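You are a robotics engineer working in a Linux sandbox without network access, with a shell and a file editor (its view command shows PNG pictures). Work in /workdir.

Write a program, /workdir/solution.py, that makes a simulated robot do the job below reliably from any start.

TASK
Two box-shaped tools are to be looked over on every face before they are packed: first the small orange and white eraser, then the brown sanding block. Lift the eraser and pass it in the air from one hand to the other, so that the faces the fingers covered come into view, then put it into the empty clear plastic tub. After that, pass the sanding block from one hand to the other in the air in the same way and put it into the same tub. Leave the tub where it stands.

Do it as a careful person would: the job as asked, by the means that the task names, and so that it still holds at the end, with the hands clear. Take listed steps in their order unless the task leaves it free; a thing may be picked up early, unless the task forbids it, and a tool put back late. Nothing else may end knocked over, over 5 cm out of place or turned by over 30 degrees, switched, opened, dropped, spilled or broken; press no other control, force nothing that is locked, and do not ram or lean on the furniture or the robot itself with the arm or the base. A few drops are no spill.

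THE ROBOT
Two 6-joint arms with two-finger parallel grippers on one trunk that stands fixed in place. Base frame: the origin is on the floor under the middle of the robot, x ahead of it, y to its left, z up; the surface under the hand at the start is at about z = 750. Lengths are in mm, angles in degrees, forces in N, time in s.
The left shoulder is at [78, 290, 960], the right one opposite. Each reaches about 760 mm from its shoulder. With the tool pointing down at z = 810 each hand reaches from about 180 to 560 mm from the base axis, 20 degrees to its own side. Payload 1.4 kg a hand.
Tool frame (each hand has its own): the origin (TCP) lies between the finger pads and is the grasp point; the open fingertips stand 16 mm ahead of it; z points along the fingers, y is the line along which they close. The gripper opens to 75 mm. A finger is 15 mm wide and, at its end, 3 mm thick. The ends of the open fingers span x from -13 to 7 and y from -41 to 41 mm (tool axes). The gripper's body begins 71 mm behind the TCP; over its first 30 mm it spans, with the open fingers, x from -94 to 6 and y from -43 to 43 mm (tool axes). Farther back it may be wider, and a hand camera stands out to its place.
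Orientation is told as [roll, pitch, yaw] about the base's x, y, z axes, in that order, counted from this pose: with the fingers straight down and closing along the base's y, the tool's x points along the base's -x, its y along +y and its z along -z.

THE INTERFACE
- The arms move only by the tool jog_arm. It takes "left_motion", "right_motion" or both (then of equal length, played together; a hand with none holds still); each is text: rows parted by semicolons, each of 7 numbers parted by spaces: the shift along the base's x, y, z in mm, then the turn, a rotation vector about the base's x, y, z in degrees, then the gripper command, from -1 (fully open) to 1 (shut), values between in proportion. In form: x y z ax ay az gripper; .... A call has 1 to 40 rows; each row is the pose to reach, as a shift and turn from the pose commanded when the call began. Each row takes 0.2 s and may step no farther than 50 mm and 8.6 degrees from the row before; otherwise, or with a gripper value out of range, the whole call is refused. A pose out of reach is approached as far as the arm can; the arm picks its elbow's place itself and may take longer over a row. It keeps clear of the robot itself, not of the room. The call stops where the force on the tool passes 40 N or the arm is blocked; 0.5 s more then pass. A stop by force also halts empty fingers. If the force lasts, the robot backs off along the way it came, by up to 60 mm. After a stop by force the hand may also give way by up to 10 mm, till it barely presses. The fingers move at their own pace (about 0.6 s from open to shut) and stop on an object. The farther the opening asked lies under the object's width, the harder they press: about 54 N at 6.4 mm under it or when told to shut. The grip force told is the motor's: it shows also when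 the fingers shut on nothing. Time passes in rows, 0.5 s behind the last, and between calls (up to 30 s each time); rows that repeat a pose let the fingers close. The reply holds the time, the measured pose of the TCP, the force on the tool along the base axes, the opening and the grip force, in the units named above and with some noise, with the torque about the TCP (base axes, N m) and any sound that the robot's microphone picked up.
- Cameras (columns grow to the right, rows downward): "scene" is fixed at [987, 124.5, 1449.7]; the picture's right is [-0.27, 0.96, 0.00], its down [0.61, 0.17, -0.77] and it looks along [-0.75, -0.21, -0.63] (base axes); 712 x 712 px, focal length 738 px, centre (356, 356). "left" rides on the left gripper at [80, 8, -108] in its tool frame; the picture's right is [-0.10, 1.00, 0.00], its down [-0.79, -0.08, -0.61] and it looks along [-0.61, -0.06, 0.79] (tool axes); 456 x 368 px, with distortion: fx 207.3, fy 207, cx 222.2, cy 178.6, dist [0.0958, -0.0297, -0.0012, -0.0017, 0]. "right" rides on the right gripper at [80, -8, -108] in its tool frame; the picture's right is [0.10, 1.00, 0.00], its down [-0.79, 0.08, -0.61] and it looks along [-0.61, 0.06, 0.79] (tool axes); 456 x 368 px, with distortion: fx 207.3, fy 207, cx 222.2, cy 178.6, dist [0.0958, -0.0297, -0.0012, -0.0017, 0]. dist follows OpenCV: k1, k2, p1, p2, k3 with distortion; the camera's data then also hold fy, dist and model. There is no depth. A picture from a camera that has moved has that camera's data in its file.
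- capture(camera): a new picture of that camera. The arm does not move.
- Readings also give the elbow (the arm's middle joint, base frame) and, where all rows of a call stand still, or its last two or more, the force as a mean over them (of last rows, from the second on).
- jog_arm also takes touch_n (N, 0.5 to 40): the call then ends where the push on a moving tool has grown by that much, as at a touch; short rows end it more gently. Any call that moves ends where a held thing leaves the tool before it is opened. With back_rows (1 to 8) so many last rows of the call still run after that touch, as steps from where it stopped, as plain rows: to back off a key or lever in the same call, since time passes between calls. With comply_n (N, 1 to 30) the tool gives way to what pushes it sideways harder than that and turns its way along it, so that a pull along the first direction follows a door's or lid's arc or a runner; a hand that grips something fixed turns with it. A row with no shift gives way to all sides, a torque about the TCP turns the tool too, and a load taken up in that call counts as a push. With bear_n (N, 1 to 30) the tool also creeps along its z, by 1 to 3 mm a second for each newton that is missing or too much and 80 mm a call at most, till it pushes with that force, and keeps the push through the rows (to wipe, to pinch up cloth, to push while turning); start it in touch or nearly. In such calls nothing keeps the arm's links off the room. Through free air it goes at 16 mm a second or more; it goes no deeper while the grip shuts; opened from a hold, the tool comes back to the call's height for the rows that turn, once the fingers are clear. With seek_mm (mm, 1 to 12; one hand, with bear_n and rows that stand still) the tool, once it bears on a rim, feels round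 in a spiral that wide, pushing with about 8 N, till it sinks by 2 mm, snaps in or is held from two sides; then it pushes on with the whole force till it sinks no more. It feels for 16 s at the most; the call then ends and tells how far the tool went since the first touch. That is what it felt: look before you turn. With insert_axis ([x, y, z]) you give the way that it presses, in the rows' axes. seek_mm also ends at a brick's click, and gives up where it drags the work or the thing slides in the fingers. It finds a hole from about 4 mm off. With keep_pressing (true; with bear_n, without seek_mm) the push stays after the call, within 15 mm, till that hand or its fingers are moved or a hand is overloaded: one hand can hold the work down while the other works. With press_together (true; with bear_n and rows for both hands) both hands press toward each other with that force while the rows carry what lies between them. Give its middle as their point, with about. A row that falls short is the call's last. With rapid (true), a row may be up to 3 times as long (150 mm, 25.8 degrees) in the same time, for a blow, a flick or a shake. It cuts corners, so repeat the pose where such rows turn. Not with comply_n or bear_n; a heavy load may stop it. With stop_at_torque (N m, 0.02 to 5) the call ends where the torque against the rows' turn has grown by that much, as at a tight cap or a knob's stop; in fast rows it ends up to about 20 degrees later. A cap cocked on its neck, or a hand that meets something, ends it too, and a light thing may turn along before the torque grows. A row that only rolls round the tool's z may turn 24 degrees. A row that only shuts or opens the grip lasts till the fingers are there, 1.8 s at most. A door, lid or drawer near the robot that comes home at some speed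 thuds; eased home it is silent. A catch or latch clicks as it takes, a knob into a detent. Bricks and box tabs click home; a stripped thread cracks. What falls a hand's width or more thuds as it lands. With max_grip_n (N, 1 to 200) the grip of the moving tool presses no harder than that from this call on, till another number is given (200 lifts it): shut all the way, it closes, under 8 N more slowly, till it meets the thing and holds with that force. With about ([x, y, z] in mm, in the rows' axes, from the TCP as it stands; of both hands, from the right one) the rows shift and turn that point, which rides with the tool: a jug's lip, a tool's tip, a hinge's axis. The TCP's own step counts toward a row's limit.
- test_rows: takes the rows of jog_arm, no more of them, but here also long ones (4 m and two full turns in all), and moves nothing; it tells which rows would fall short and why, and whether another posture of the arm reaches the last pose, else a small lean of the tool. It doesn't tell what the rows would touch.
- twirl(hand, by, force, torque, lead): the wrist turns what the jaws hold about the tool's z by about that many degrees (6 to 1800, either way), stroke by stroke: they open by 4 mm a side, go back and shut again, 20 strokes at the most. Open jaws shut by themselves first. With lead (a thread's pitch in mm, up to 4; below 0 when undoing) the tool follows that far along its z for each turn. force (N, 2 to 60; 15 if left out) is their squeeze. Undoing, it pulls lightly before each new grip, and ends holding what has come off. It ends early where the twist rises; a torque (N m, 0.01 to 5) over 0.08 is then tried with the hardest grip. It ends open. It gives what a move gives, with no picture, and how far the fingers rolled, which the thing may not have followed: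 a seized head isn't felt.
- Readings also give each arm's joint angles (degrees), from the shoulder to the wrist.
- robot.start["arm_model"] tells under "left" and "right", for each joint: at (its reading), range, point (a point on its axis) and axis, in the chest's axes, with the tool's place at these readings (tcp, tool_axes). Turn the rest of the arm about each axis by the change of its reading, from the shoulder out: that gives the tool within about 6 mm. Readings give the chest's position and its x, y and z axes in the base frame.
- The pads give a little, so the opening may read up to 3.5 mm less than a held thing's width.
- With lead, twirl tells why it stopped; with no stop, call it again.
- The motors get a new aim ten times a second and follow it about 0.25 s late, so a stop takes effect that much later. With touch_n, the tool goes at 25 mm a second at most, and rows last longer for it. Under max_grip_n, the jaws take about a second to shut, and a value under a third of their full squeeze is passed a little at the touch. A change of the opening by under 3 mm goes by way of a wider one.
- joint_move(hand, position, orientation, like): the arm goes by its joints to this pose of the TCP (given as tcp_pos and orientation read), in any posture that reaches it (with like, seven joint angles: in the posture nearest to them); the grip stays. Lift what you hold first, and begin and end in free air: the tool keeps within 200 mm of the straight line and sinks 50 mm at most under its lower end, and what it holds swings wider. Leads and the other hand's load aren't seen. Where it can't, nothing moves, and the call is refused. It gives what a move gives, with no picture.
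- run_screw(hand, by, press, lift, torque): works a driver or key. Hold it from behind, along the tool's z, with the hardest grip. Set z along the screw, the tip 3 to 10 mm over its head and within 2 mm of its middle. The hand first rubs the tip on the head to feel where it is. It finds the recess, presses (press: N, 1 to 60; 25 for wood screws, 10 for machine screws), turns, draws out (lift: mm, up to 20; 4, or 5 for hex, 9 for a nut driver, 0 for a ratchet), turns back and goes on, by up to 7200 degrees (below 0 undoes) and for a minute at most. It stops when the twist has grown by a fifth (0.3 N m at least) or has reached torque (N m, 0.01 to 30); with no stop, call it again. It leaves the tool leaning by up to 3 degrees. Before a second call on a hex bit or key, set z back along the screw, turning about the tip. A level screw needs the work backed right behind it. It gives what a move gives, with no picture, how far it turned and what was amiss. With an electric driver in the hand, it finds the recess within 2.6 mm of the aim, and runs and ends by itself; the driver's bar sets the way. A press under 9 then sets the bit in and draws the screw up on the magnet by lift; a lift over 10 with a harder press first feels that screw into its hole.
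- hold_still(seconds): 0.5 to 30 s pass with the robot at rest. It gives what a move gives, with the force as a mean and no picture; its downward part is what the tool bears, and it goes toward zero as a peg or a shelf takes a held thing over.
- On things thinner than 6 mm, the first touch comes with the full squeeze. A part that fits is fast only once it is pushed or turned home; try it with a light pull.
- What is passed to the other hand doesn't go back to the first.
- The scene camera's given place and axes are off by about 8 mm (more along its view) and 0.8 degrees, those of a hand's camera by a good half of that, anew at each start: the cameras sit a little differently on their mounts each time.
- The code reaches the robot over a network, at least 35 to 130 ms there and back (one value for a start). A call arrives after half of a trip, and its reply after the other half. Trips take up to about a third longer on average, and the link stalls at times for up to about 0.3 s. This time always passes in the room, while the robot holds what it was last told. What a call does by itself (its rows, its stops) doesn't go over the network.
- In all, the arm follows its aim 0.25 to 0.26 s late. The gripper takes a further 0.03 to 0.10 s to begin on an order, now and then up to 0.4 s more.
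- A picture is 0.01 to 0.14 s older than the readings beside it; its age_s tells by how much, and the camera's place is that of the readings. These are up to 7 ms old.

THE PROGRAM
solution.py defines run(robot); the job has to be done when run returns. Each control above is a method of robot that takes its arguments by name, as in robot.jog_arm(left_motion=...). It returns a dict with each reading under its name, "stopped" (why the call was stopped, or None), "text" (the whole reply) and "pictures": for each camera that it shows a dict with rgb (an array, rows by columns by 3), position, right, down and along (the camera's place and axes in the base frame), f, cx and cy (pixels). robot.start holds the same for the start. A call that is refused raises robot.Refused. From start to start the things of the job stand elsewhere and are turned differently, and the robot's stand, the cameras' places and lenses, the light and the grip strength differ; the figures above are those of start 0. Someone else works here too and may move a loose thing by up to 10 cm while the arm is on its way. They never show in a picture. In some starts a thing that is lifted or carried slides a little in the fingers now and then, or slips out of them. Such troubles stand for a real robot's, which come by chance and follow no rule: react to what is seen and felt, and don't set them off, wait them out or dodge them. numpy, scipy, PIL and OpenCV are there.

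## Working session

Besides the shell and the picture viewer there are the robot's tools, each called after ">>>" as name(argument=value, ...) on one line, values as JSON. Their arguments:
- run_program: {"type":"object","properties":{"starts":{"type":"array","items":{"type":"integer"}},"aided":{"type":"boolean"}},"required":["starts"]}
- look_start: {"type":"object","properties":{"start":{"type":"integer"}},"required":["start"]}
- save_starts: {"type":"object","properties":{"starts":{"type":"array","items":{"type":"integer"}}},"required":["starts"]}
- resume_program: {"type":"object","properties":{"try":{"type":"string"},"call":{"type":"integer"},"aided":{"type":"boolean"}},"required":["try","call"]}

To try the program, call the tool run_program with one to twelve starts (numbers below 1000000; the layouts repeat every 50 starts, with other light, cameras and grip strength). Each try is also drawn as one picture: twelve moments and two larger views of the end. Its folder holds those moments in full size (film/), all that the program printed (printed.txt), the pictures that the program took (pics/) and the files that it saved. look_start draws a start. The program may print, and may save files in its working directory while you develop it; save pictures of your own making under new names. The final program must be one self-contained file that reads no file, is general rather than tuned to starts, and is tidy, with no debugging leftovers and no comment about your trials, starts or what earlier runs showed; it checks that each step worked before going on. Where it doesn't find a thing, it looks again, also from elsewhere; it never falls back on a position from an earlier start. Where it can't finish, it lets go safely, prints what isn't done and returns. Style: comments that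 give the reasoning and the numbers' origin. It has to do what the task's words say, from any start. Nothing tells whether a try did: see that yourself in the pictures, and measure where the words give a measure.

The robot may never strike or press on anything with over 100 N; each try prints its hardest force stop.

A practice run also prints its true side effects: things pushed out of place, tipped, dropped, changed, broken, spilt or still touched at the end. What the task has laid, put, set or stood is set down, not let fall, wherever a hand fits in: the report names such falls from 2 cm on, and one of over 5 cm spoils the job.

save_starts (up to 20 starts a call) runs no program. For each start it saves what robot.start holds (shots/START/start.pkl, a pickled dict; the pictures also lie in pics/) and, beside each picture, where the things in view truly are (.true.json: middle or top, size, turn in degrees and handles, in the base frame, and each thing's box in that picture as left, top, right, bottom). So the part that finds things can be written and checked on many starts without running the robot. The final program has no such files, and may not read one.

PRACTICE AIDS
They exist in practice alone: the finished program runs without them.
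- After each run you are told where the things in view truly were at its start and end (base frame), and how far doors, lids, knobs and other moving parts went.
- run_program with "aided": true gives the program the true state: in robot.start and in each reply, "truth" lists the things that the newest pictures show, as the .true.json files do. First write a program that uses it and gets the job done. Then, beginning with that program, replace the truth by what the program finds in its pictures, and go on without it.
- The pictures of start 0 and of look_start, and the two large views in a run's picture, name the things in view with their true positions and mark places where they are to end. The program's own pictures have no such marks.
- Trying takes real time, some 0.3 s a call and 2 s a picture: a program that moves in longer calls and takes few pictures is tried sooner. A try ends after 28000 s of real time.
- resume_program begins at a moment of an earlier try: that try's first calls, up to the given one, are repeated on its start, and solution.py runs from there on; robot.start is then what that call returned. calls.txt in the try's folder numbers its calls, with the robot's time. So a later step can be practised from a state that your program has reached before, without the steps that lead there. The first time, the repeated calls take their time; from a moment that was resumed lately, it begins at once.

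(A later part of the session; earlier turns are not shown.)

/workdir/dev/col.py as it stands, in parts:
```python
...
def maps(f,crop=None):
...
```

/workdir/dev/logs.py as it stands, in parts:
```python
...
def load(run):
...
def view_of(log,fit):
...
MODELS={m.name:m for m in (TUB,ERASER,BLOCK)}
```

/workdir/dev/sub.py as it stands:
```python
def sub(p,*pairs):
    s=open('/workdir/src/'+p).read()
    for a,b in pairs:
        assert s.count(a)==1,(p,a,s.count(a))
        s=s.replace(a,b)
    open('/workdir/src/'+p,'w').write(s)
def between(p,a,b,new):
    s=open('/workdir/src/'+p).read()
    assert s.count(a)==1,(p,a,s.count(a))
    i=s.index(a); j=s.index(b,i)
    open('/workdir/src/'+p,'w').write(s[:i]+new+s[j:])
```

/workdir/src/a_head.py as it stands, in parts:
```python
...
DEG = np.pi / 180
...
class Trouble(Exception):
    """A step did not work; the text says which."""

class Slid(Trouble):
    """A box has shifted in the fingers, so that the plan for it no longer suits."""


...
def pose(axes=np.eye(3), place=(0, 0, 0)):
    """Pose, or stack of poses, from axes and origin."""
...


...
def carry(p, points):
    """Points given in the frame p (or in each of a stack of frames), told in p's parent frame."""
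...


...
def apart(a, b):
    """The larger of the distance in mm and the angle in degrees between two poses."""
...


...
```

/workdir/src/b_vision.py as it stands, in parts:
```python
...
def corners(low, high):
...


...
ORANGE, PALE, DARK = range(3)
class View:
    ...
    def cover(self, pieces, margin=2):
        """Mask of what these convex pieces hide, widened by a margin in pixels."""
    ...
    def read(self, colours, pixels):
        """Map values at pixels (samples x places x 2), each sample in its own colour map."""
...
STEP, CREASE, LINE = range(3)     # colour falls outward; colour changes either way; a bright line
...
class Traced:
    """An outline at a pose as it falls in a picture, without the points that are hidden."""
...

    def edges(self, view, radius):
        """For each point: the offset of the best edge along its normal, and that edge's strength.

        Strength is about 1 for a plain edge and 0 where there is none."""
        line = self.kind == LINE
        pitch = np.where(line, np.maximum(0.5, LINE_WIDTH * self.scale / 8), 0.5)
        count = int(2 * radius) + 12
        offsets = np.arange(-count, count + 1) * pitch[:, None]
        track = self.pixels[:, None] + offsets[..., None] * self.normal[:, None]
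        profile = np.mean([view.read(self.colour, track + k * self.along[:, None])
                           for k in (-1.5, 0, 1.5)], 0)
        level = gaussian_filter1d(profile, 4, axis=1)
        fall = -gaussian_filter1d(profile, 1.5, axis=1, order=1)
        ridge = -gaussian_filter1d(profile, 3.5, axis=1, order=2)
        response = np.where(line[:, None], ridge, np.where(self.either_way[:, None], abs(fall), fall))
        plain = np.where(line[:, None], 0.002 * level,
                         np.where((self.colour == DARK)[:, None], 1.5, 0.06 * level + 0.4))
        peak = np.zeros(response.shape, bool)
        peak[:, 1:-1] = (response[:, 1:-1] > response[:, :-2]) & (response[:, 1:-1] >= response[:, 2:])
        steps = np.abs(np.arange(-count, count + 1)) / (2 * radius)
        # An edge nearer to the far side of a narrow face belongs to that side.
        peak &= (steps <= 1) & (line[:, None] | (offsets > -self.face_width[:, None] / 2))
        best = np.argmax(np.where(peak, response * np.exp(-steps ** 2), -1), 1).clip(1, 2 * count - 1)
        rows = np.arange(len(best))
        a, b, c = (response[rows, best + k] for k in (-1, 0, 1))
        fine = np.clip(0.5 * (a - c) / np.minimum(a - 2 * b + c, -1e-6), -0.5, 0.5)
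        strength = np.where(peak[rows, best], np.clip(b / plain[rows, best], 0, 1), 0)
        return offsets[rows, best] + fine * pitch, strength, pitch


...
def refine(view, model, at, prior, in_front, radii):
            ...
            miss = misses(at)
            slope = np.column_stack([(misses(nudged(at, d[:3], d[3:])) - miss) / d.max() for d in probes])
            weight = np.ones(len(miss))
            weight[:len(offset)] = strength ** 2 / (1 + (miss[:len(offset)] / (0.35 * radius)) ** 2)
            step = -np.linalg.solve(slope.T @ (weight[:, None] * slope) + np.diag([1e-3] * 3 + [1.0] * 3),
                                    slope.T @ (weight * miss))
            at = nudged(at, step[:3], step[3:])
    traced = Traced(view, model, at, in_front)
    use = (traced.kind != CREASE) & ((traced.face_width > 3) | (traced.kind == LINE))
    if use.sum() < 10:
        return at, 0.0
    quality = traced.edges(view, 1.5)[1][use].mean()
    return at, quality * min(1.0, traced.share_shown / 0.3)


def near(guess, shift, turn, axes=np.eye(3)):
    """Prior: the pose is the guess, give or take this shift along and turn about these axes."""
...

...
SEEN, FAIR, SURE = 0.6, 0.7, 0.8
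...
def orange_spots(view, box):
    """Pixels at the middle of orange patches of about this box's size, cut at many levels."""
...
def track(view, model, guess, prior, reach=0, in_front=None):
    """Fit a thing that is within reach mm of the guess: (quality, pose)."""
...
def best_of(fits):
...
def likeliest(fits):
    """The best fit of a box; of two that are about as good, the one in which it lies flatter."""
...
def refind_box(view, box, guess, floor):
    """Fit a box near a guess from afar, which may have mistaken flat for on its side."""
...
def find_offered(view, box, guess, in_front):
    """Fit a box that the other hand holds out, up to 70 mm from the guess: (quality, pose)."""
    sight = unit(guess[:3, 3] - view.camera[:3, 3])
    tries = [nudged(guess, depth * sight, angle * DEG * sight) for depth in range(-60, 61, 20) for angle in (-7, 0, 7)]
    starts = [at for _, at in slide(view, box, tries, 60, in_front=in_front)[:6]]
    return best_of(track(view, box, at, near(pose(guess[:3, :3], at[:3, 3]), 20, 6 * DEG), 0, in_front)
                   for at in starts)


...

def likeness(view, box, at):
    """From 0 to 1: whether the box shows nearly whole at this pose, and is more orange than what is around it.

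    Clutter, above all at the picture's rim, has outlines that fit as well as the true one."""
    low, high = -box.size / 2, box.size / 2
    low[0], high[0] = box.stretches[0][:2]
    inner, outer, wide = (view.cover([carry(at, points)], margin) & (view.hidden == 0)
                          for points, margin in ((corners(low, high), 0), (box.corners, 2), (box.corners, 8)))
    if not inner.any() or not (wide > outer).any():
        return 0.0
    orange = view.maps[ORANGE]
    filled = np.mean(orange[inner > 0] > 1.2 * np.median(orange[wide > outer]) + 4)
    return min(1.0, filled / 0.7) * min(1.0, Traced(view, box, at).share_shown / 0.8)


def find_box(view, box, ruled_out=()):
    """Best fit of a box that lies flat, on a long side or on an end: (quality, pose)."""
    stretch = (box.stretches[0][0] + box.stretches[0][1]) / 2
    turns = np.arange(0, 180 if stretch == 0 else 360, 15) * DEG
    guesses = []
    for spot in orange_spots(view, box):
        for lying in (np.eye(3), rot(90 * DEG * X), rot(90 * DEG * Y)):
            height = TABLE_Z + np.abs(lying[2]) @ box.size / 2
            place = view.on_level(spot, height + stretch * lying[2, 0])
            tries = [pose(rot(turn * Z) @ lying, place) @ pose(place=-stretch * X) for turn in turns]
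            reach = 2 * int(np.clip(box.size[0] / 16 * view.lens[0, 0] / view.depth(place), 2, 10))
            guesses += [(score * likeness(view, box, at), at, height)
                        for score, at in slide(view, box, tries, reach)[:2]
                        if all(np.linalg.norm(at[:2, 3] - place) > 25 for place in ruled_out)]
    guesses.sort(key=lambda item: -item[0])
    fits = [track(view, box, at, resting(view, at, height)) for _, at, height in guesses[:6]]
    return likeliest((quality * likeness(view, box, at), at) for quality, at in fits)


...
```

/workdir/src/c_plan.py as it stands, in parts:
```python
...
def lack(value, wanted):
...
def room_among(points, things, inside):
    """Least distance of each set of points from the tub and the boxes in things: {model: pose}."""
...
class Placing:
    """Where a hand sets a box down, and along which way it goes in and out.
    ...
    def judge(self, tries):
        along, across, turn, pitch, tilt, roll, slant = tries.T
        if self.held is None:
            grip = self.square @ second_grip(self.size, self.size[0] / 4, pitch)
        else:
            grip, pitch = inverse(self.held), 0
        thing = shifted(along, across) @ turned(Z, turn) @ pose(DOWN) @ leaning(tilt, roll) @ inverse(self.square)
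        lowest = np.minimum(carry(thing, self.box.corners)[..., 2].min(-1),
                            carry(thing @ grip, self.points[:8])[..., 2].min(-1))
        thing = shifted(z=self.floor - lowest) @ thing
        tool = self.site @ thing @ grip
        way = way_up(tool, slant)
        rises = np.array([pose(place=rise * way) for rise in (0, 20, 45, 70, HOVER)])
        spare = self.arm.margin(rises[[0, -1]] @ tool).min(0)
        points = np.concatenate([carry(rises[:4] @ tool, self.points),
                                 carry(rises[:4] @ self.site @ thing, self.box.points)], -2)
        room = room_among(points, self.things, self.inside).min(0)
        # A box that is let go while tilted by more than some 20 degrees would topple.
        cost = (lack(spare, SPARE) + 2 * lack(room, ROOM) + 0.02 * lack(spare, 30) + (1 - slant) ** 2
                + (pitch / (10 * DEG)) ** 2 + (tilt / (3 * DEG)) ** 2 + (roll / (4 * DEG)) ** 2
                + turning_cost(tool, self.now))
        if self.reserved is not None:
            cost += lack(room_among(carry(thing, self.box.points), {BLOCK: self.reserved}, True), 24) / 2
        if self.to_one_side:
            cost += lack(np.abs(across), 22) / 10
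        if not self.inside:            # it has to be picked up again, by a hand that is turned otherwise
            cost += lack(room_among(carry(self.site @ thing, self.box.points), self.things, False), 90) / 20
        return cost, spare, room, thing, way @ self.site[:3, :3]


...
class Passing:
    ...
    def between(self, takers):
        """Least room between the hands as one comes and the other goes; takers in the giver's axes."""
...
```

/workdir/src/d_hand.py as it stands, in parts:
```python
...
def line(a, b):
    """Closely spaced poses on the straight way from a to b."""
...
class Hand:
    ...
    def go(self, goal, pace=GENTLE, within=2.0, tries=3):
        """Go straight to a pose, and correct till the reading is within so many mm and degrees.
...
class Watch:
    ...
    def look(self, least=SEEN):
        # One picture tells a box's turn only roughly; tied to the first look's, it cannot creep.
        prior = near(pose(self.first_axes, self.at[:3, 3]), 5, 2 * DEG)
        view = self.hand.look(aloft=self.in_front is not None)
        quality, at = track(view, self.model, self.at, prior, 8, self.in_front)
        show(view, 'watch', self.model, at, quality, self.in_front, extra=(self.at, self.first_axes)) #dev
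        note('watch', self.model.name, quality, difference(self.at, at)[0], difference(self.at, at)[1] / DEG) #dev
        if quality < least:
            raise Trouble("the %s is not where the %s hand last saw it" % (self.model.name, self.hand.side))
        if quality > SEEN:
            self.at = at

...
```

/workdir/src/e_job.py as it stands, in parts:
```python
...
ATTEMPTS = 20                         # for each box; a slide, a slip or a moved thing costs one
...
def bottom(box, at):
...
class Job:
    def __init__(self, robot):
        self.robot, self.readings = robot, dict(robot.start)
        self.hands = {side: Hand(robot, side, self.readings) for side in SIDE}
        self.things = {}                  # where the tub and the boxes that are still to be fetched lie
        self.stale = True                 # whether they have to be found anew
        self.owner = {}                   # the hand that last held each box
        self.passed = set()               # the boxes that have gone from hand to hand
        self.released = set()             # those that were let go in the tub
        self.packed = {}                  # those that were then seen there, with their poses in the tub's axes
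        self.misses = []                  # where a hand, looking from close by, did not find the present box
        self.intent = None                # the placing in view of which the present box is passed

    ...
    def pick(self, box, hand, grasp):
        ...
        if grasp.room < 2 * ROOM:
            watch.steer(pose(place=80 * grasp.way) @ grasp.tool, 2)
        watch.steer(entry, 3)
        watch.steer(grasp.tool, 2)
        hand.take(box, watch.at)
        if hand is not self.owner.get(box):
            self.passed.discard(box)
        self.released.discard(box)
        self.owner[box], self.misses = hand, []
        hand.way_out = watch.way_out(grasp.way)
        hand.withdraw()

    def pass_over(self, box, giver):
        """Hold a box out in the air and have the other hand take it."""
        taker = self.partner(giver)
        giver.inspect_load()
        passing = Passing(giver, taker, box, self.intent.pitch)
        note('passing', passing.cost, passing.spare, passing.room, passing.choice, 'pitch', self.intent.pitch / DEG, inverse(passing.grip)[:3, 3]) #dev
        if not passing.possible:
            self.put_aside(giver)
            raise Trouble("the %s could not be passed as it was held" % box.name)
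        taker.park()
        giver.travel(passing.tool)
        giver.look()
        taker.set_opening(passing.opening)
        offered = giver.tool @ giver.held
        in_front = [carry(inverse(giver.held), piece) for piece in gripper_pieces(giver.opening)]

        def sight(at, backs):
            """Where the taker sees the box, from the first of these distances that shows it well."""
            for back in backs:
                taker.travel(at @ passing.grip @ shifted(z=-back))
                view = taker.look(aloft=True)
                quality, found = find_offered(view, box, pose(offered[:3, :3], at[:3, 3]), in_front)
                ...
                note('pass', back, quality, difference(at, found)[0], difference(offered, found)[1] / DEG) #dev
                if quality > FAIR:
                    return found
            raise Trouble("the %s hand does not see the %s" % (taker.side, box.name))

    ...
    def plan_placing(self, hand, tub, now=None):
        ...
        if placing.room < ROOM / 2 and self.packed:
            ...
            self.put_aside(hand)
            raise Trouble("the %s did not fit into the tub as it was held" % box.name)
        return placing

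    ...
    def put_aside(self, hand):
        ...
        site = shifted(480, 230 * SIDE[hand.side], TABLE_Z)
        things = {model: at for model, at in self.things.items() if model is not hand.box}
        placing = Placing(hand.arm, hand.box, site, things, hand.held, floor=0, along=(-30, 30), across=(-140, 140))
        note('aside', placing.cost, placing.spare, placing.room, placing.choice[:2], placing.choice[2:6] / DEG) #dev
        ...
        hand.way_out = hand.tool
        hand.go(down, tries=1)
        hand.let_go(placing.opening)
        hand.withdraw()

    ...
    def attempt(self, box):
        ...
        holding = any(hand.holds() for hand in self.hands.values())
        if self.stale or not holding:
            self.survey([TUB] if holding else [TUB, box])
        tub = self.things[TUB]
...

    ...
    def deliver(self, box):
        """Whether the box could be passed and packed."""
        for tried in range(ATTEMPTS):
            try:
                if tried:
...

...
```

View /workdir/dev/a.jpg

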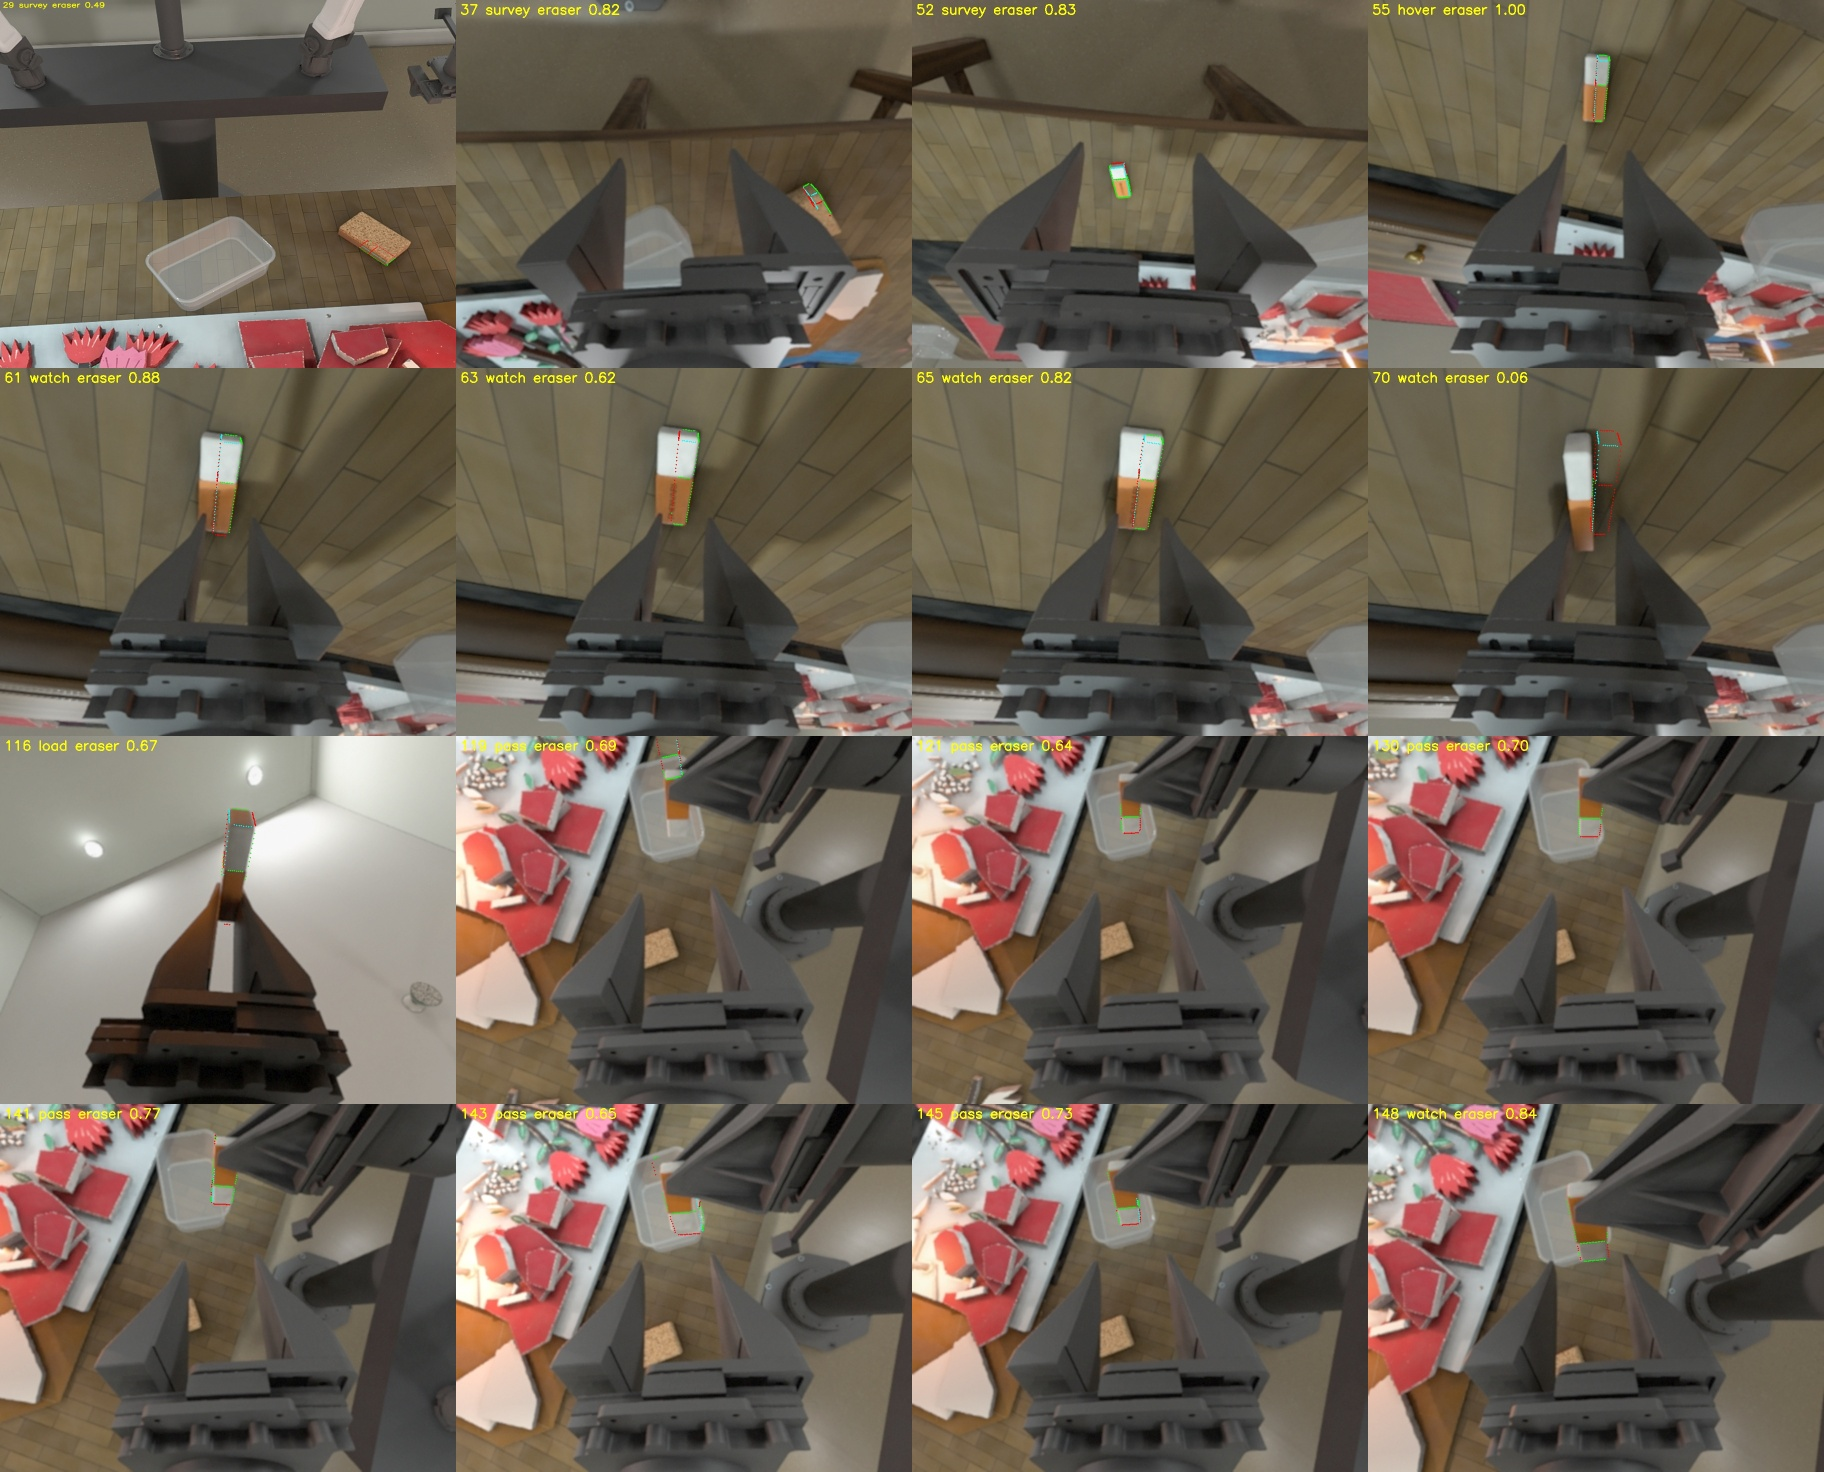

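```bash
cd /workdir; python3 - <<'E'
exec(open('dev/sub.py').read())
sub('b_vision.py',
("""        # An edge nearer to the far side of a narrow face belongs to that side.
        peak &= (steps <= 1) & (line[:, None] | (offsets > -self.face_width[:, None] / 2))
""","""        # An edge nearer to the far side of a narrow face belongs to that side.
        peak &= (steps <= 1) & ((line | any_side)[:, None] | (offsets > -self.face_width[:, None] / 2))
"""),
("    def edges(self, view, radius):","    def edges(self, view, radius, any_side=False):"),
("""    use = (traced.kind != CREASE) & ((traced.face_width > 3) | (traced.kind == LINE))
    if use.sum() < 10:
        return at, 0.0
    quality = traced.edges(view, 1.5)[1][use].mean()
    return at, quality * min(1.0, traced.share_shown / 0.3)
""","""    use = traced.kind != CREASE
    if use.sum() < 10:
        return at, 0.0
    # The two edges of a face that is seen edge-on blur into one.
    edge_on = (traced.face_width < 3) & (traced.kind == STEP)
    strength = np.where(edge_on, traced.edges(view, 3, any_side=True)[1], traced.edges(view, 1.5)[1])
    return at, strength[use].mean() * min(1.0, traced.share_shown / 0.3)
"""),
("""    return best_of(track(view, box, at, near(pose(guess[:3, :3], at[:3, 3]), 20, 6 * DEG), 0, in_front)
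                   for at in starts)
""","""    fits = [track(view, box, at, near(pose(guess[:3, :3], at[:3, 3]), 20, 6 * DEG), 0, in_front) for at in starts]
    return best_of((quality * likeness(view, box, at, in_front), at) for quality, at in fits)
"""),
("""            guesses += [(score * likeness(view, box, at), at, height)""","""            guesses += [(score * credit(at), at, height)"""),
("""    return likeliest((quality * likeness(view, box, at), at) for quality, at in fits)""","""    return likeliest((quality * credit(at), at) for quality, at in fits)"""),
("""    guesses = []
    for spot in orange_spots(view, box):""","""
    def credit(at):
        """Clutter, above all at the picture's rim, has outlines that fit as well as the true one."""
        return likeness(view, box, at) * min(1.0, Traced(view, box, at).share_shown / 0.8)

    guesses = []
    for spot in orange_spots(view, box):"""))
between('b_vision.py',"def likeness(view, box, at):","def find_box(",'''def likeness(view, box, at, in_front=()):
    """From 0 to 1: whether the box at this pose is more orange than its surroundings, and a pale stretch paler."""
    shown = (view.hidden | view.cover([carry(at, piece) for piece in in_front])) == 0
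    outer, wide = (view.cover([carry(at, box.corners)], margin) for margin in (2, 8))
    orange, *pale = (view.cover([carry(at, corners((low, *-box.size[1:] / 2), (high, *box.size[1:] / 2)))], 0) & shown
                     for low, high, _, _ in box.stretches)
    around = (wide > outer) & shown
    if not orange.any() or not around.any():
        return 0.0
    filled = np.mean(view.maps[ORANGE][orange > 0] > 1.2 * np.median(view.maps[ORANGE][around]) + 4)
    # White rubber has over twice the sleeve's blue, even in shadow.
    paler = [np.median(view.maps[PALE][part > orange]) / (np.median(view.maps[PALE][orange > 0]) + 1)
             for part in pale if (part > orange).any()]
    return min(1.0, filled / 0.7, *(max(ratio - 1, 0) / 0.6 for ratio in paler))


''')
sub('a_head.py',('''class Slid(Trouble):
    """A box has shifted in the fingers, so that the plan for it no longer suits."""''','''class Misfit(Trouble):
    """A box does not sit in the fingers as the plan needs it to; nothing else has changed."""'''))
import re
for f in ('d_hand.py','e_job.py'):
    s=open('src/'+f).read(); open('src/'+f,'w').write(s.replace('Slid','Misfit'))
sub('e_job.py',
('''raise Trouble("the %s could not be passed as it was held" % box.name)''','''raise Misfit("the %s could not be passed as it was held" % box.name)'''),
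('''raise Trouble("the %s did not fit into the tub as it was held" % box.name)''','''raise Misfit("the %s did not fit into the tub as it was held" % box.name)'''),
("""        self.owner[box], self.misses = hand, []
""","""        self.owner[box], self.misses = hand, []
        del self.things[box]
"""),
("""        things = {model: at for model, at in self.things.items() if model is not hand.box}
        placing = Placing(hand.arm, hand.box, site, things, hand.held,""","""        placing = Placing(hand.arm, hand.box, site, self.things, hand.held,"""),
("""        hand.go(down, tries=1)
""","""        hand.go(down, tries=1)
        self.things[hand.box] = site @ placing.thing
"""),
("        if self.stale or not holding:\n","        if self.stale or not (holding or box in self.things):\n"),
("""        for tried in range(ATTEMPTS):
""","""        self.stale = True
        for tried in range(ATTEMPTS):
"""),
("                if quality > FAIR:\n                    return found","                if quality > SEEN:\n                    return found"))
sub('c_plan.py',("""            cost += lack(room_among(carry(self.site @ thing, self.box.points), self.things, False), 90) / 20
""","""            berth = room_among(carry(self.site @ thing, self.box.points), self.things, False)
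            cost += lack(berth, 90) / 20 + (across / 50) ** 2
"""))
E
cat > dev/t_refit.py <<'E'
exec(open('/workdir/dev/logs.py').read())
# re-score logged hover/watch fits with the present code
np.set_printoptions(precision=1,suppress=True,linewidth=200)
qs={}
for run in sorted(sum((glob.glob('/workdir/runs/'+a) for a in sys.argv[1:]),[])):
    log,fits=load(run.split('/')[-1])
    for f in fits:
        if f[1] not in('hover','watch','after') or f[2]=='tub': continue
        v=view_of(log,f); box=MODELS[f[2]]; v.aloft=f[5] is not None
        if f[1]=='watch': q,at=track(v,box,f[9][0],near(pose(f[9][1],f[9][0][:3,3]),5,2*DEG),8,f[5])
        else: q,at=refind_box(v,box,f[9],bottom(box,f[9]))
        lk=likeness(v,box,at,f[5] or ())
        qs.setdefault((f[1],f[2],v.aloft),[]).append((f[4],q,lk))
        if abs(q-f[4])>0.1 or apart(at,f[3])>4 or lk<0.9: print(run[-11:],f[0],f[1],f[2][:6],'%.2f -> %.2f'%(f[4],q),'moved %.1f'%apart(at,f[3]),'like %.2f'%lk,flush=True)
for k,v in qs.items(): print(k,len(v),np.percentile(v,[10,50],axis=0).T.round(2).tolist())
E
(python3 dev/t_refit.py '016_*' > dev/o1.txt &  python3 dev/t_offer.py '016_start25' '014_start28' '013_start28' '016_start3' > dev/o2.txt; wait); cat dev/o1.txt dev/o2.txt
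```

```text
013_start28 75 eraser was 0.59 now 0.98 seen-true [-2. -6. -4.] turn [ 5. -4. -3.] 0.97/7 0.97/6 0.98/1 0.98/1 1.7s
013_start28 84 eraser was 0.70 now 0.95 seen-true [-2. -3.  1.] turn [ 1. -1. -3.] 0.54/92 0.95/0 0.95/4 0.95/0 1.7s
013_start28 130 sandin was 1.00 now 1.00 seen-true [ 7.  6. -1.] turn [-0.  4. -4.] 1.00/1 1.00/1 1.00/1 1.00/1 1.4s
014_start28 64 eraser was 0.94 now 0.93 seen-true [-4.  4. 14.] turn [-5. -3. -2.] 0.60/121 1.00/6 0.91/32 0.91/31 1.5s
014_start28 120 sandin was 1.00 now 1.00 seen-true [8. 4. 3.] turn [ 3.  2. -2.] 1.00/0 1.00/0 1.00/0 1.00/0 1.4s
016_start25 119 eraser was 0.69 now 0.69 seen-true [ 32. -89. -11.] turn [6. 7. 2.] 0.61/121 0.75/26 0.69/25 0.58/69 1.3s
016_start25 121 eraser was 0.64 now 0.64 seen-true [-4.  0. 15.] turn [ 0. -5. -3.] 0.69/63 0.78/74 0.67/109 0.69/120 1.3s
016_start25 130 eraser was 0.70 now 0.70 seen-true [-10.   3.  23.] turn [ 1. -7. -4.] 0.68/2 0.68/2 0.70/2 0.70/4 1.3s
016_start25 132 eraser was 0.69 now 0.69 seen-true [-4. -0. 14.] turn [-2.  3. -4.] 0.69/1 0.70/12 0.70/9 0.69/1 1.4s
016_start25 141 eraser was 0.77 now 0.77 seen-true [-8. -1. 16.] turn [  3. -11.  -2.] 0.75/5 0.75/3 0.79/5 0.75/1 1.3s
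016_start25 143 eraser was 0.65 now 0.65 seen-true [-26.  13.  48.] turn [ 1.  1. -9.] 0.65/0 0.71/40 0.74/43 0.65/0 1.5s
016_start25 145 eraser was 0.73 now 0.73 seen-true [-6. -3. 12.] turn [ 2. -7. -5.] 0.73/4 0.73/1 0.73/1 0.78/125 1.7s
016_start25 200 sandin was 0.96 now 0.96 seen-true [1. 3. 3.] turn [-1.  2.  1.] 0.96/1 0.96/0 0.96/1 0.95/4 1.3s
016_start25 202 sandin was 1.00 now 1.00 seen-true [ 2.  3. -0.] turn [-3.  4.  1.] 1.00/0 0.99/1 1.00/0 1.00/1 1.2s
/016_start3 68 eraser was 1.00 now 1.00 seen-true [-0. -7. -4.] turn [ 7. -1. -1.] 0.79/10 1.00/1 0.79/5 1.00/1 1.5s
/016_start3 70 eraser was 1.00 now 1.00 seen-true [-2. -6.  3.] turn [ 3. -2. -3.] 1.00/1 1.00/2 1.00/0 1.00/1 1.5s
/016_start3 124 sandin was 1.00 now 1.00 seen-true [ 4. 10. -6.] turn [-4.  1. -2.] 1.00/6 1.00/1 1.00/6 1.00/2 1.2s
/016_start3 126 sandin was 0.96 now 0.96 seen-true [ 3.  5. -7.] turn [-1.  1.  0.] 0.96/0 0.96/0 0.96/0 0.96/0 1.0s  File "<stdin>", line 32
    """Clutter, above all at the picture's rim, has outlines that fit as well as the true one."""
                                        ^
SyntaxError: unterminated string literal (detected at line 32)
Traceback (most recent call last):
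  File "/workdir/dev/t_refit.py", line 12, in <module>
    lk=likeness(v,box,at,f[5] or ())
TypeError: likeness() takes 3 positional arguments but 4 were given
```

```bash
cd /workdir; cat > dev/ed.py <<'E'
exec(open('dev/sub.py').read())
sub('b_vision.py',
('''        peak &= (steps <= 1) & (line[:, None] | (offsets > -self.face_width[:, None] / 2))
''','''        peak &= (steps <= 1) & ((line | any_side)[:, None] | (offsets > -self.face_width[:, None] / 2))
'''),
("    def edges(self, view, radius):","    def edges(self, view, radius, any_side=False):"),
('''    use = (traced.kind != CREASE) & ((traced.face_width > 3) | (traced.kind == LINE))
    if use.sum() < 10:
        return at, 0.0
    quality = traced.edges(view, 1.5)[1][use].mean()
    return at, quality * min(1.0, traced.share_shown / 0.3)
''','''    use = traced.kind != CREASE
    if use.sum() < 10:
        return at, 0.0
    # The two edges of a face that is seen edge-on blur into one.
    edge_on = (traced.face_width < 3) & (traced.kind == STEP)
    strength = np.where(edge_on, traced.edges(view, 3, any_side=True)[1], traced.edges(view, 1.5)[1])
    return at, strength[use].mean() * min(1.0, traced.share_shown / 0.3)
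'''),
('''    return best_of(track(view, box, at, near(pose(guess[:3, :3], at[:3, 3]), 20, 6 * DEG), 0, in_front)
                   for at in starts)
''','''    fits = [track(view, box, at, near(pose(guess[:3, :3], at[:3, 3]), 20, 6 * DEG), 0, in_front) for at in starts]
    return best_of((quality * likeness(view, box, at, in_front), at) for quality, at in fits)
'''),
("            guesses += [(score * likeness(view, box, at), at, height)","            guesses += [(score * credit(at), at, height)"),
("    return likeliest((quality * likeness(view, box, at), at) for quality, at in fits)","    return likeliest((quality * credit(at), at) for quality, at in fits)"),
('''    guesses = []
    for spot in orange_spots(view, box):''','''
    def credit(at):
        """Clutter, above all at the picture's rim, has outlines that fit as well as the true one."""
        return likeness(view, box, at) * min(1.0, Traced(view, box, at).share_shown / 0.8)

    guesses = []
    for spot in orange_spots(view, box):'''))
between('b_vision.py',"def likeness(view, box, at):","def find_box(",'''def likeness(view, box, at, in_front=()):
    """From 0 to 1: whether the box at this pose is more orange than its surroundings, and a pale stretch paler."""
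    shown = (view.hidden | view.cover([carry(at, piece) for piece in in_front])) == 0
    outer, wide = (view.cover([carry(at, box.corners)], margin) for margin in (2, 8))
    orange, *pale = (view.cover([carry(at, corners((low, *-box.size[1:] / 2), (high, *box.size[1:] / 2)))], 0) & shown
                     for low, high, _, _ in box.stretches)
    around = (wide > outer) & shown
    if not orange.any() or not around.any():
        return 0.0
    filled = np.mean(view.maps[ORANGE][orange > 0] > 1.2 * np.median(view.maps[ORANGE][around]) + 4)
    # White rubber has over twice the sleeve's blue, even in shadow.
    paler = [np.median(view.maps[PALE][part > orange]) / (np.median(view.maps[PALE][orange > 0]) + 1)
             for part in pale if (part > orange).any()]
    return min(1.0, filled / 0.7, *(max(ratio - 1, 0) / 0.6 for ratio in paler))


''')
sub('a_head.py',('''class Slid(Trouble):
    """A box has shifted in the fingers, so that the plan for it no longer suits."""''','''class Misfit(Trouble):
    """A box does not sit in the fingers as the plan needs it to; nothing else has changed."""'''))
for f in ('d_hand.py','e_job.py'):
    s=open('src/'+f).read(); open('src/'+f,'w').write(s.replace('Slid','Misfit'))
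sub('e_job.py',
('''raise Trouble("the %s could not be passed as it was held" % box.name)''','''raise Misfit("the %s could not be passed as it was held" % box.name)'''),
('''raise Trouble("the %s did not fit into the tub as it was held" % box.name)''','''raise Misfit("the %s did not fit into the tub as it was held" % box.name)'''),
("        self.owner[box], self.misses = hand, []\n","        self.owner[box], self.misses = hand, []\n        del self.things[box]\n"),
("""        things = {model: at for model, at in self.things.items() if model is not hand.box}
        placing = Placing(hand.arm, hand.box, site, things, hand.held,""","""        placing = Placing(hand.arm, hand.box, site, self.things, hand.held,"""),
("        hand.go(down, tries=1)\n","        hand.go(down, tries=1)\n        self.things[hand.box] = site @ placing.thing\n"),
("        if self.stale or not holding:\n","        if self.stale or not (holding or box in self.things):\n"),
("        for tried in range(ATTEMPTS):\n","        self.stale = True\n        for tried in range(ATTEMPTS):\n"),
("                if quality > FAIR:\n                    return found","                if quality > SEEN:\n                    return found"))
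sub('c_plan.py',("""            cost += lack(room_among(carry(self.site @ thing, self.box.points), self.things, False), 90) / 20
""","""            berth = room_among(carry(self.site @ thing, self.box.points), self.things, False)
            cost += lack(berth, 90) / 20 + (across / 50) ** 2
"""))
E
python3 dev/ed.py && (python3 dev/t_refit.py '016_*' > dev/o1.txt &  python3 dev/t_offer.py '016_start25' '014_start28' '013_start28' '016_start3' > dev/o2.txt; wait); cat dev/o1.txt dev/o2.txt
```

```text
016_start25 55 hover eraser 1.00 -> 0.94 moved 90.4 like 1.00
016_start25 61 watch eraser 0.88 -> 0.68 moved 14.7 like 1.00
016_start25 65 watch eraser 0.82 -> 0.67 moved 0.0 like 1.00
016_start25 70 watch eraser 0.06 -> 0.18 moved 0.0 like 0.16
016_start28 25 watch eraser 1.00 -> 1.00 moved 0.3 like 0.82
016_start28 73 watch eraser 0.99 -> 0.94 moved 5.9 like 1.00
/016_start3 11 watch eraser 0.25 -> 0.23 moved 7.3 like 0.00
/016_start3 76 watch eraser 0.92 -> 0.81 moved 0.0 like 1.00
016_start37 24 watch eraser 1.00 -> 1.00 moved 0.0 like 0.87
016_start37 111 after eraser 0.95 -> 0.90 moved 10.0 like 1.00
('hover', 'eraser', False) 13 [[0.99, 1.0], [0.96, 1.0], [1.0, 1.0]]
('watch', 'eraser', False) 49 [[0.88, 1.0], [0.85, 1.0], [0.94, 1.0]]
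('watch', 'eraser', True) 16 [[0.8, 0.95], [0.82, 0.93], [1.0, 1.0]]
('after', 'eraser', False) 5 [[0.89, 0.97], [0.87, 0.96], [1.0, 1.0]]
('hover', 'sanding block', False) 5 [[0.97, 0.98], [0.97, 0.98], [1.0, 1.0]]
('watch', 'sanding block', False) 16 [[0.83, 0.95], [0.83, 0.95], [1.0, 1.0]]
('watch', 'sanding block', True) 13 [[0.81, 0.85], [0.81, 0.85], [1.0, 1.0]]
('after', 'sanding block', False) 5 [[0.73, 0.91], [0.73, 0.91], [1.0, 1.0]]
013_start28 75 eraser was 0.59 now 0.98 seen-true [-2. -6. -4.] turn [ 5. -4. -3.] 0.97/7 0.98/3 0.98/1 0.98/2 1.7s
013_start28 84 eraser was 0.70 now 0.97 seen-true [-2. -5. -1.] turn [ 2. -1. -3.] 0.20/130 0.97/1 0.96/2 0.97/0 1.7s
013_start28 130 sandin was 1.00 now 1.00 seen-true [ 7.  6. -1.] turn [-0.  4. -4.] 1.00/2 1.00/2 1.00/2 1.00/1 1.6s
014_start28 64 eraser was 0.94 now 0.93 seen-true [-4.  4. 14.] turn [-5. -3. -2.] 0.12/121 1.00/6 0.91/32 0.91/31 1.6s
014_start28 120 sandin was 1.00 now 1.00 seen-true [8. 4. 3.] turn [ 3.  2. -2.] 1.00/0 1.00/0 1.00/0 1.00/0 1.8s
016_start25 119 eraser was 0.69 now 0.67 seen-true [-8. -2. 17.] turn [-0. -4. -4.] 0.40/100 0.67/1 0.66/2 0.24/40 1.6s
016_start25 121 eraser was 0.64 now 0.64 seen-true [-4.  0. 15.] turn [ 0. -5. -3.] 0.55/54 0.64/4 0.25/32 0.09/176 1.1s
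016_start25 130 eraser was 0.70 now 0.75 seen-true [-8. -1. 17.] turn [-0.  3. -5.] 0.74/1 0.75/3 0.76/3 0.76/3 1.4s
016_start25 132 eraser was 0.69 now 0.75 seen-true [-4. -0. 14.] turn [-2.  3. -4.] 0.75/1 0.76/12 0.76/9 0.75/1 1.5s
016_start25 141 eraser was 0.77 now 0.79 seen-true [-8.  0. 18.] turn [-0. -9. -5.] 0.79/2 0.79/1 0.79/4 0.79/5 1.1s
016_start25 143 eraser was 0.65 now 0.65 seen-true [-26.  13.  48.] turn [ 1.  1. -9.] 0.65/0 0.68/40 0.68/7 0.65/0 1.2s
016_start25 145 eraser was 0.73 now 0.67 seen-true [-7. -3. 14.] turn [ 1. -8. -5.] 0.68/2 0.67/2 0.67/2 0.54/126 1.1s
016_start25 200 sandin was 0.96 now 0.95 seen-true [ 3.  4. -0.] turn [-3.  3.  1.] 0.95/0 0.95/0 0.95/0 0.95/1 1.3s
016_start25 202 sandin was 1.00 now 1.00 seen-true [ 2.  3. -0.] turn [-3.  4.  1.] 1.00/0 0.99/1 1.00/0 1.00/1 1.2s
/016_start3 68 eraser was 1.00 now 1.00 seen-true [-0. -7. -4.] turn [ 7. -1. -1.] 0.86/13 1.00/1 0.86/5 1.00/1 1.2s
/016_start3 70 eraser was 1.00 now 1.00 seen-true [-2. -6.  3.] turn [ 3. -2. -3.] 1.00/1 1.00/1 1.00/0 1.00/1 1.2s
/016_start3 124 sandin was 1.00 now 1.00 seen-true [ 4. 10. -6.] turn [-4.  1. -2.] 1.00/6 1.00/1 1.00/6 1.00/2 1.3s
/016_start3 126 sandin was 0.96 now 0.96 seen-true [ 3.  5. -7.] turn [-1.  1.  0.] 0.96/0 0.96/0 0.96/0 0.96/0 1.4s
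```

```bash
cd /workdir; ls; wc -l src/*.py; cat src/a_head.py
```

```text
build.sh
dev
pics
runs
shots
solution.py
src
start0
  130 src/a_head.py
  639 src/b_vision.py
   70 src/c_arm.py
  236 src/c_plan.py
  251 src/d_hand.py
  349 src/e_job.py
 1675 total
"""Pass an eraser and then a sanding block from hand to hand and set both down in a tub.

One hand picks a box up by its two sides, near one end.  The other takes the free end by
top and bottom, so every face that was covered comes into view, and stands the box in the tub.

The arms are soft and their readings are off by some millimetres and degrees, so each grasp
and each setting down is steered by the camera of the hand that does it: an outline model of
the thing is fitted to the picture, which gives the thing's pose relative to the fingers.

Poses are 4 x 4 matrices in the base frame.  Lengths are in mm, angles in radians (written
as so many DEG).  A box's own axes are x along its length, y across it and z through it.
"""
import contextlib
import itertools

import cv2
import numpy as np
from scipy.ndimage import gaussian_filter1d
from scipy.optimize import differential_evolution
from scipy.spatial.transform import Rotation

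DEG = np.pi / 180
X, Y, Z = np.eye(3)
TABLE_Z = 750.0                       # from the robot's description
SIDE = {"left": 1, "right": -1}       # sign of y on each arm's side
OTHER = {"left": "right", "right": "left"}


class Trouble(Exception):
    """A step did not work; the text says which."""


class Misfit(Trouble):
    """A box does not sit in the fingers as the plan needs it to; nothing else has changed."""


# ---------------------------------------------------------------- poses

def rot(vector):
    vector = np.array(vector, float)
    return Rotation.from_rotvec(vector.reshape(-1, 3)).as_matrix().reshape(vector.shape + (3,))


def rotvec(matrix):
    return Rotation.from_matrix(np.array(matrix[..., :3, :3])).as_rotvec()


def true_axes(rounded):
    """The rotation nearest to axes that were told with few digits."""
    return Rotation.from_matrix(rounded).as_matrix()


def pose(axes=np.eye(3), place=(0, 0, 0)):
    """Pose, or stack of poses, from axes and origin."""
    axes, place = np.asarray(axes, float), np.asarray(place, float)
    result = np.zeros(np.broadcast_shapes(axes.shape[:-2], place.shape[:-1]) + (4, 4))
    result[..., :3, :3], result[..., :3, 3], result[..., 3, 3] = axes, place, 1
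    return result


def inverse(p):
    return np.linalg.inv(p)


def carry(p, points):
    """Points given in the frame p (or in each of a stack of frames), told in p's parent frame."""
    return points @ np.swapaxes(p[..., :3, :3], -1, -2) + p[..., None, :3, 3]


def turned(axis, angle):
    """Pose, or stack of poses, that is a pure turn about an axis."""
    return pose(rot(np.multiply.outer(angle, axis)))


def nudged(p, shift=(0, 0, 0), turn=(0, 0, 0)):
    """p shifted along and turned about the parent's axes; the turn is about p's own origin."""
    return pose(rot(turn) @ p[:3, :3], p[:3, 3] + shift)


def difference(a, b):
    """Shift and turn that take pose a to pose b."""
    return b[:3, 3] - a[:3, 3], rotvec(b[:3, :3] @ a[:3, :3].T)


def apart(a, b):
    """The larger of the distance in mm and the angle in degrees between two poses."""
    shift, turn = difference(a, b)
    return max(np.linalg.norm(shift), np.linalg.norm(turn) / DEG)


def unit(v):
    return v / np.maximum(np.linalg.norm(v, axis=-1, keepdims=True), 1e-9)


def frame(x, z):
    """Axes with this z and with x as near the given one as may be."""
    z = unit(np.array(z, float))
    y = unit(np.cross(z, x))
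    return np.column_stack([np.cross(y, z), y, z])


def turn_onto(a, b):
    """Shortest turn that takes the unit vector a to the unit vector b."""
    return unit(np.cross(a, b)) * np.arccos(np.clip(a @ b, -1, 1))


def angle_about(axis, a, b):
    """Angle of the turn about a unit axis that takes direction a toward b; a and b may be stacks."""
    return np.arctan2(np.cross(a, b) @ axis, (a * b).sum(-1) - (a @ axis) * (b @ axis))


def upper_side(p):
    """Index and direction of the axis of p that points most nearly up."""
    index = int(np.argmax(np.abs(p[2, :3])))
    return index, p[:3, index] * np.sign(p[2, index])


DOWN = np.diag([-1.0, 1.0, -1.0])     # tool axes at orientation [0, 0, 0]
RIGHT_ANGLES = np.rint(Rotation.create_group("O").as_matrix())


def squaring(p, axes):
    """The turn by right angles that, put after p, brings its axes nearest to these."""
    return pose(RIGHT_ANGLES[np.argmax(np.einsum("ij,nij->n", p[:3, :3].T @ axes, RIGHT_ANGLES))])


def shifted(x=0.0, y=0.0, z=0.0):
    """Pose, or stack of poses, that is a pure shift."""
    return pose(place=np.stack(np.broadcast_arrays(x, y, z), -1))
```

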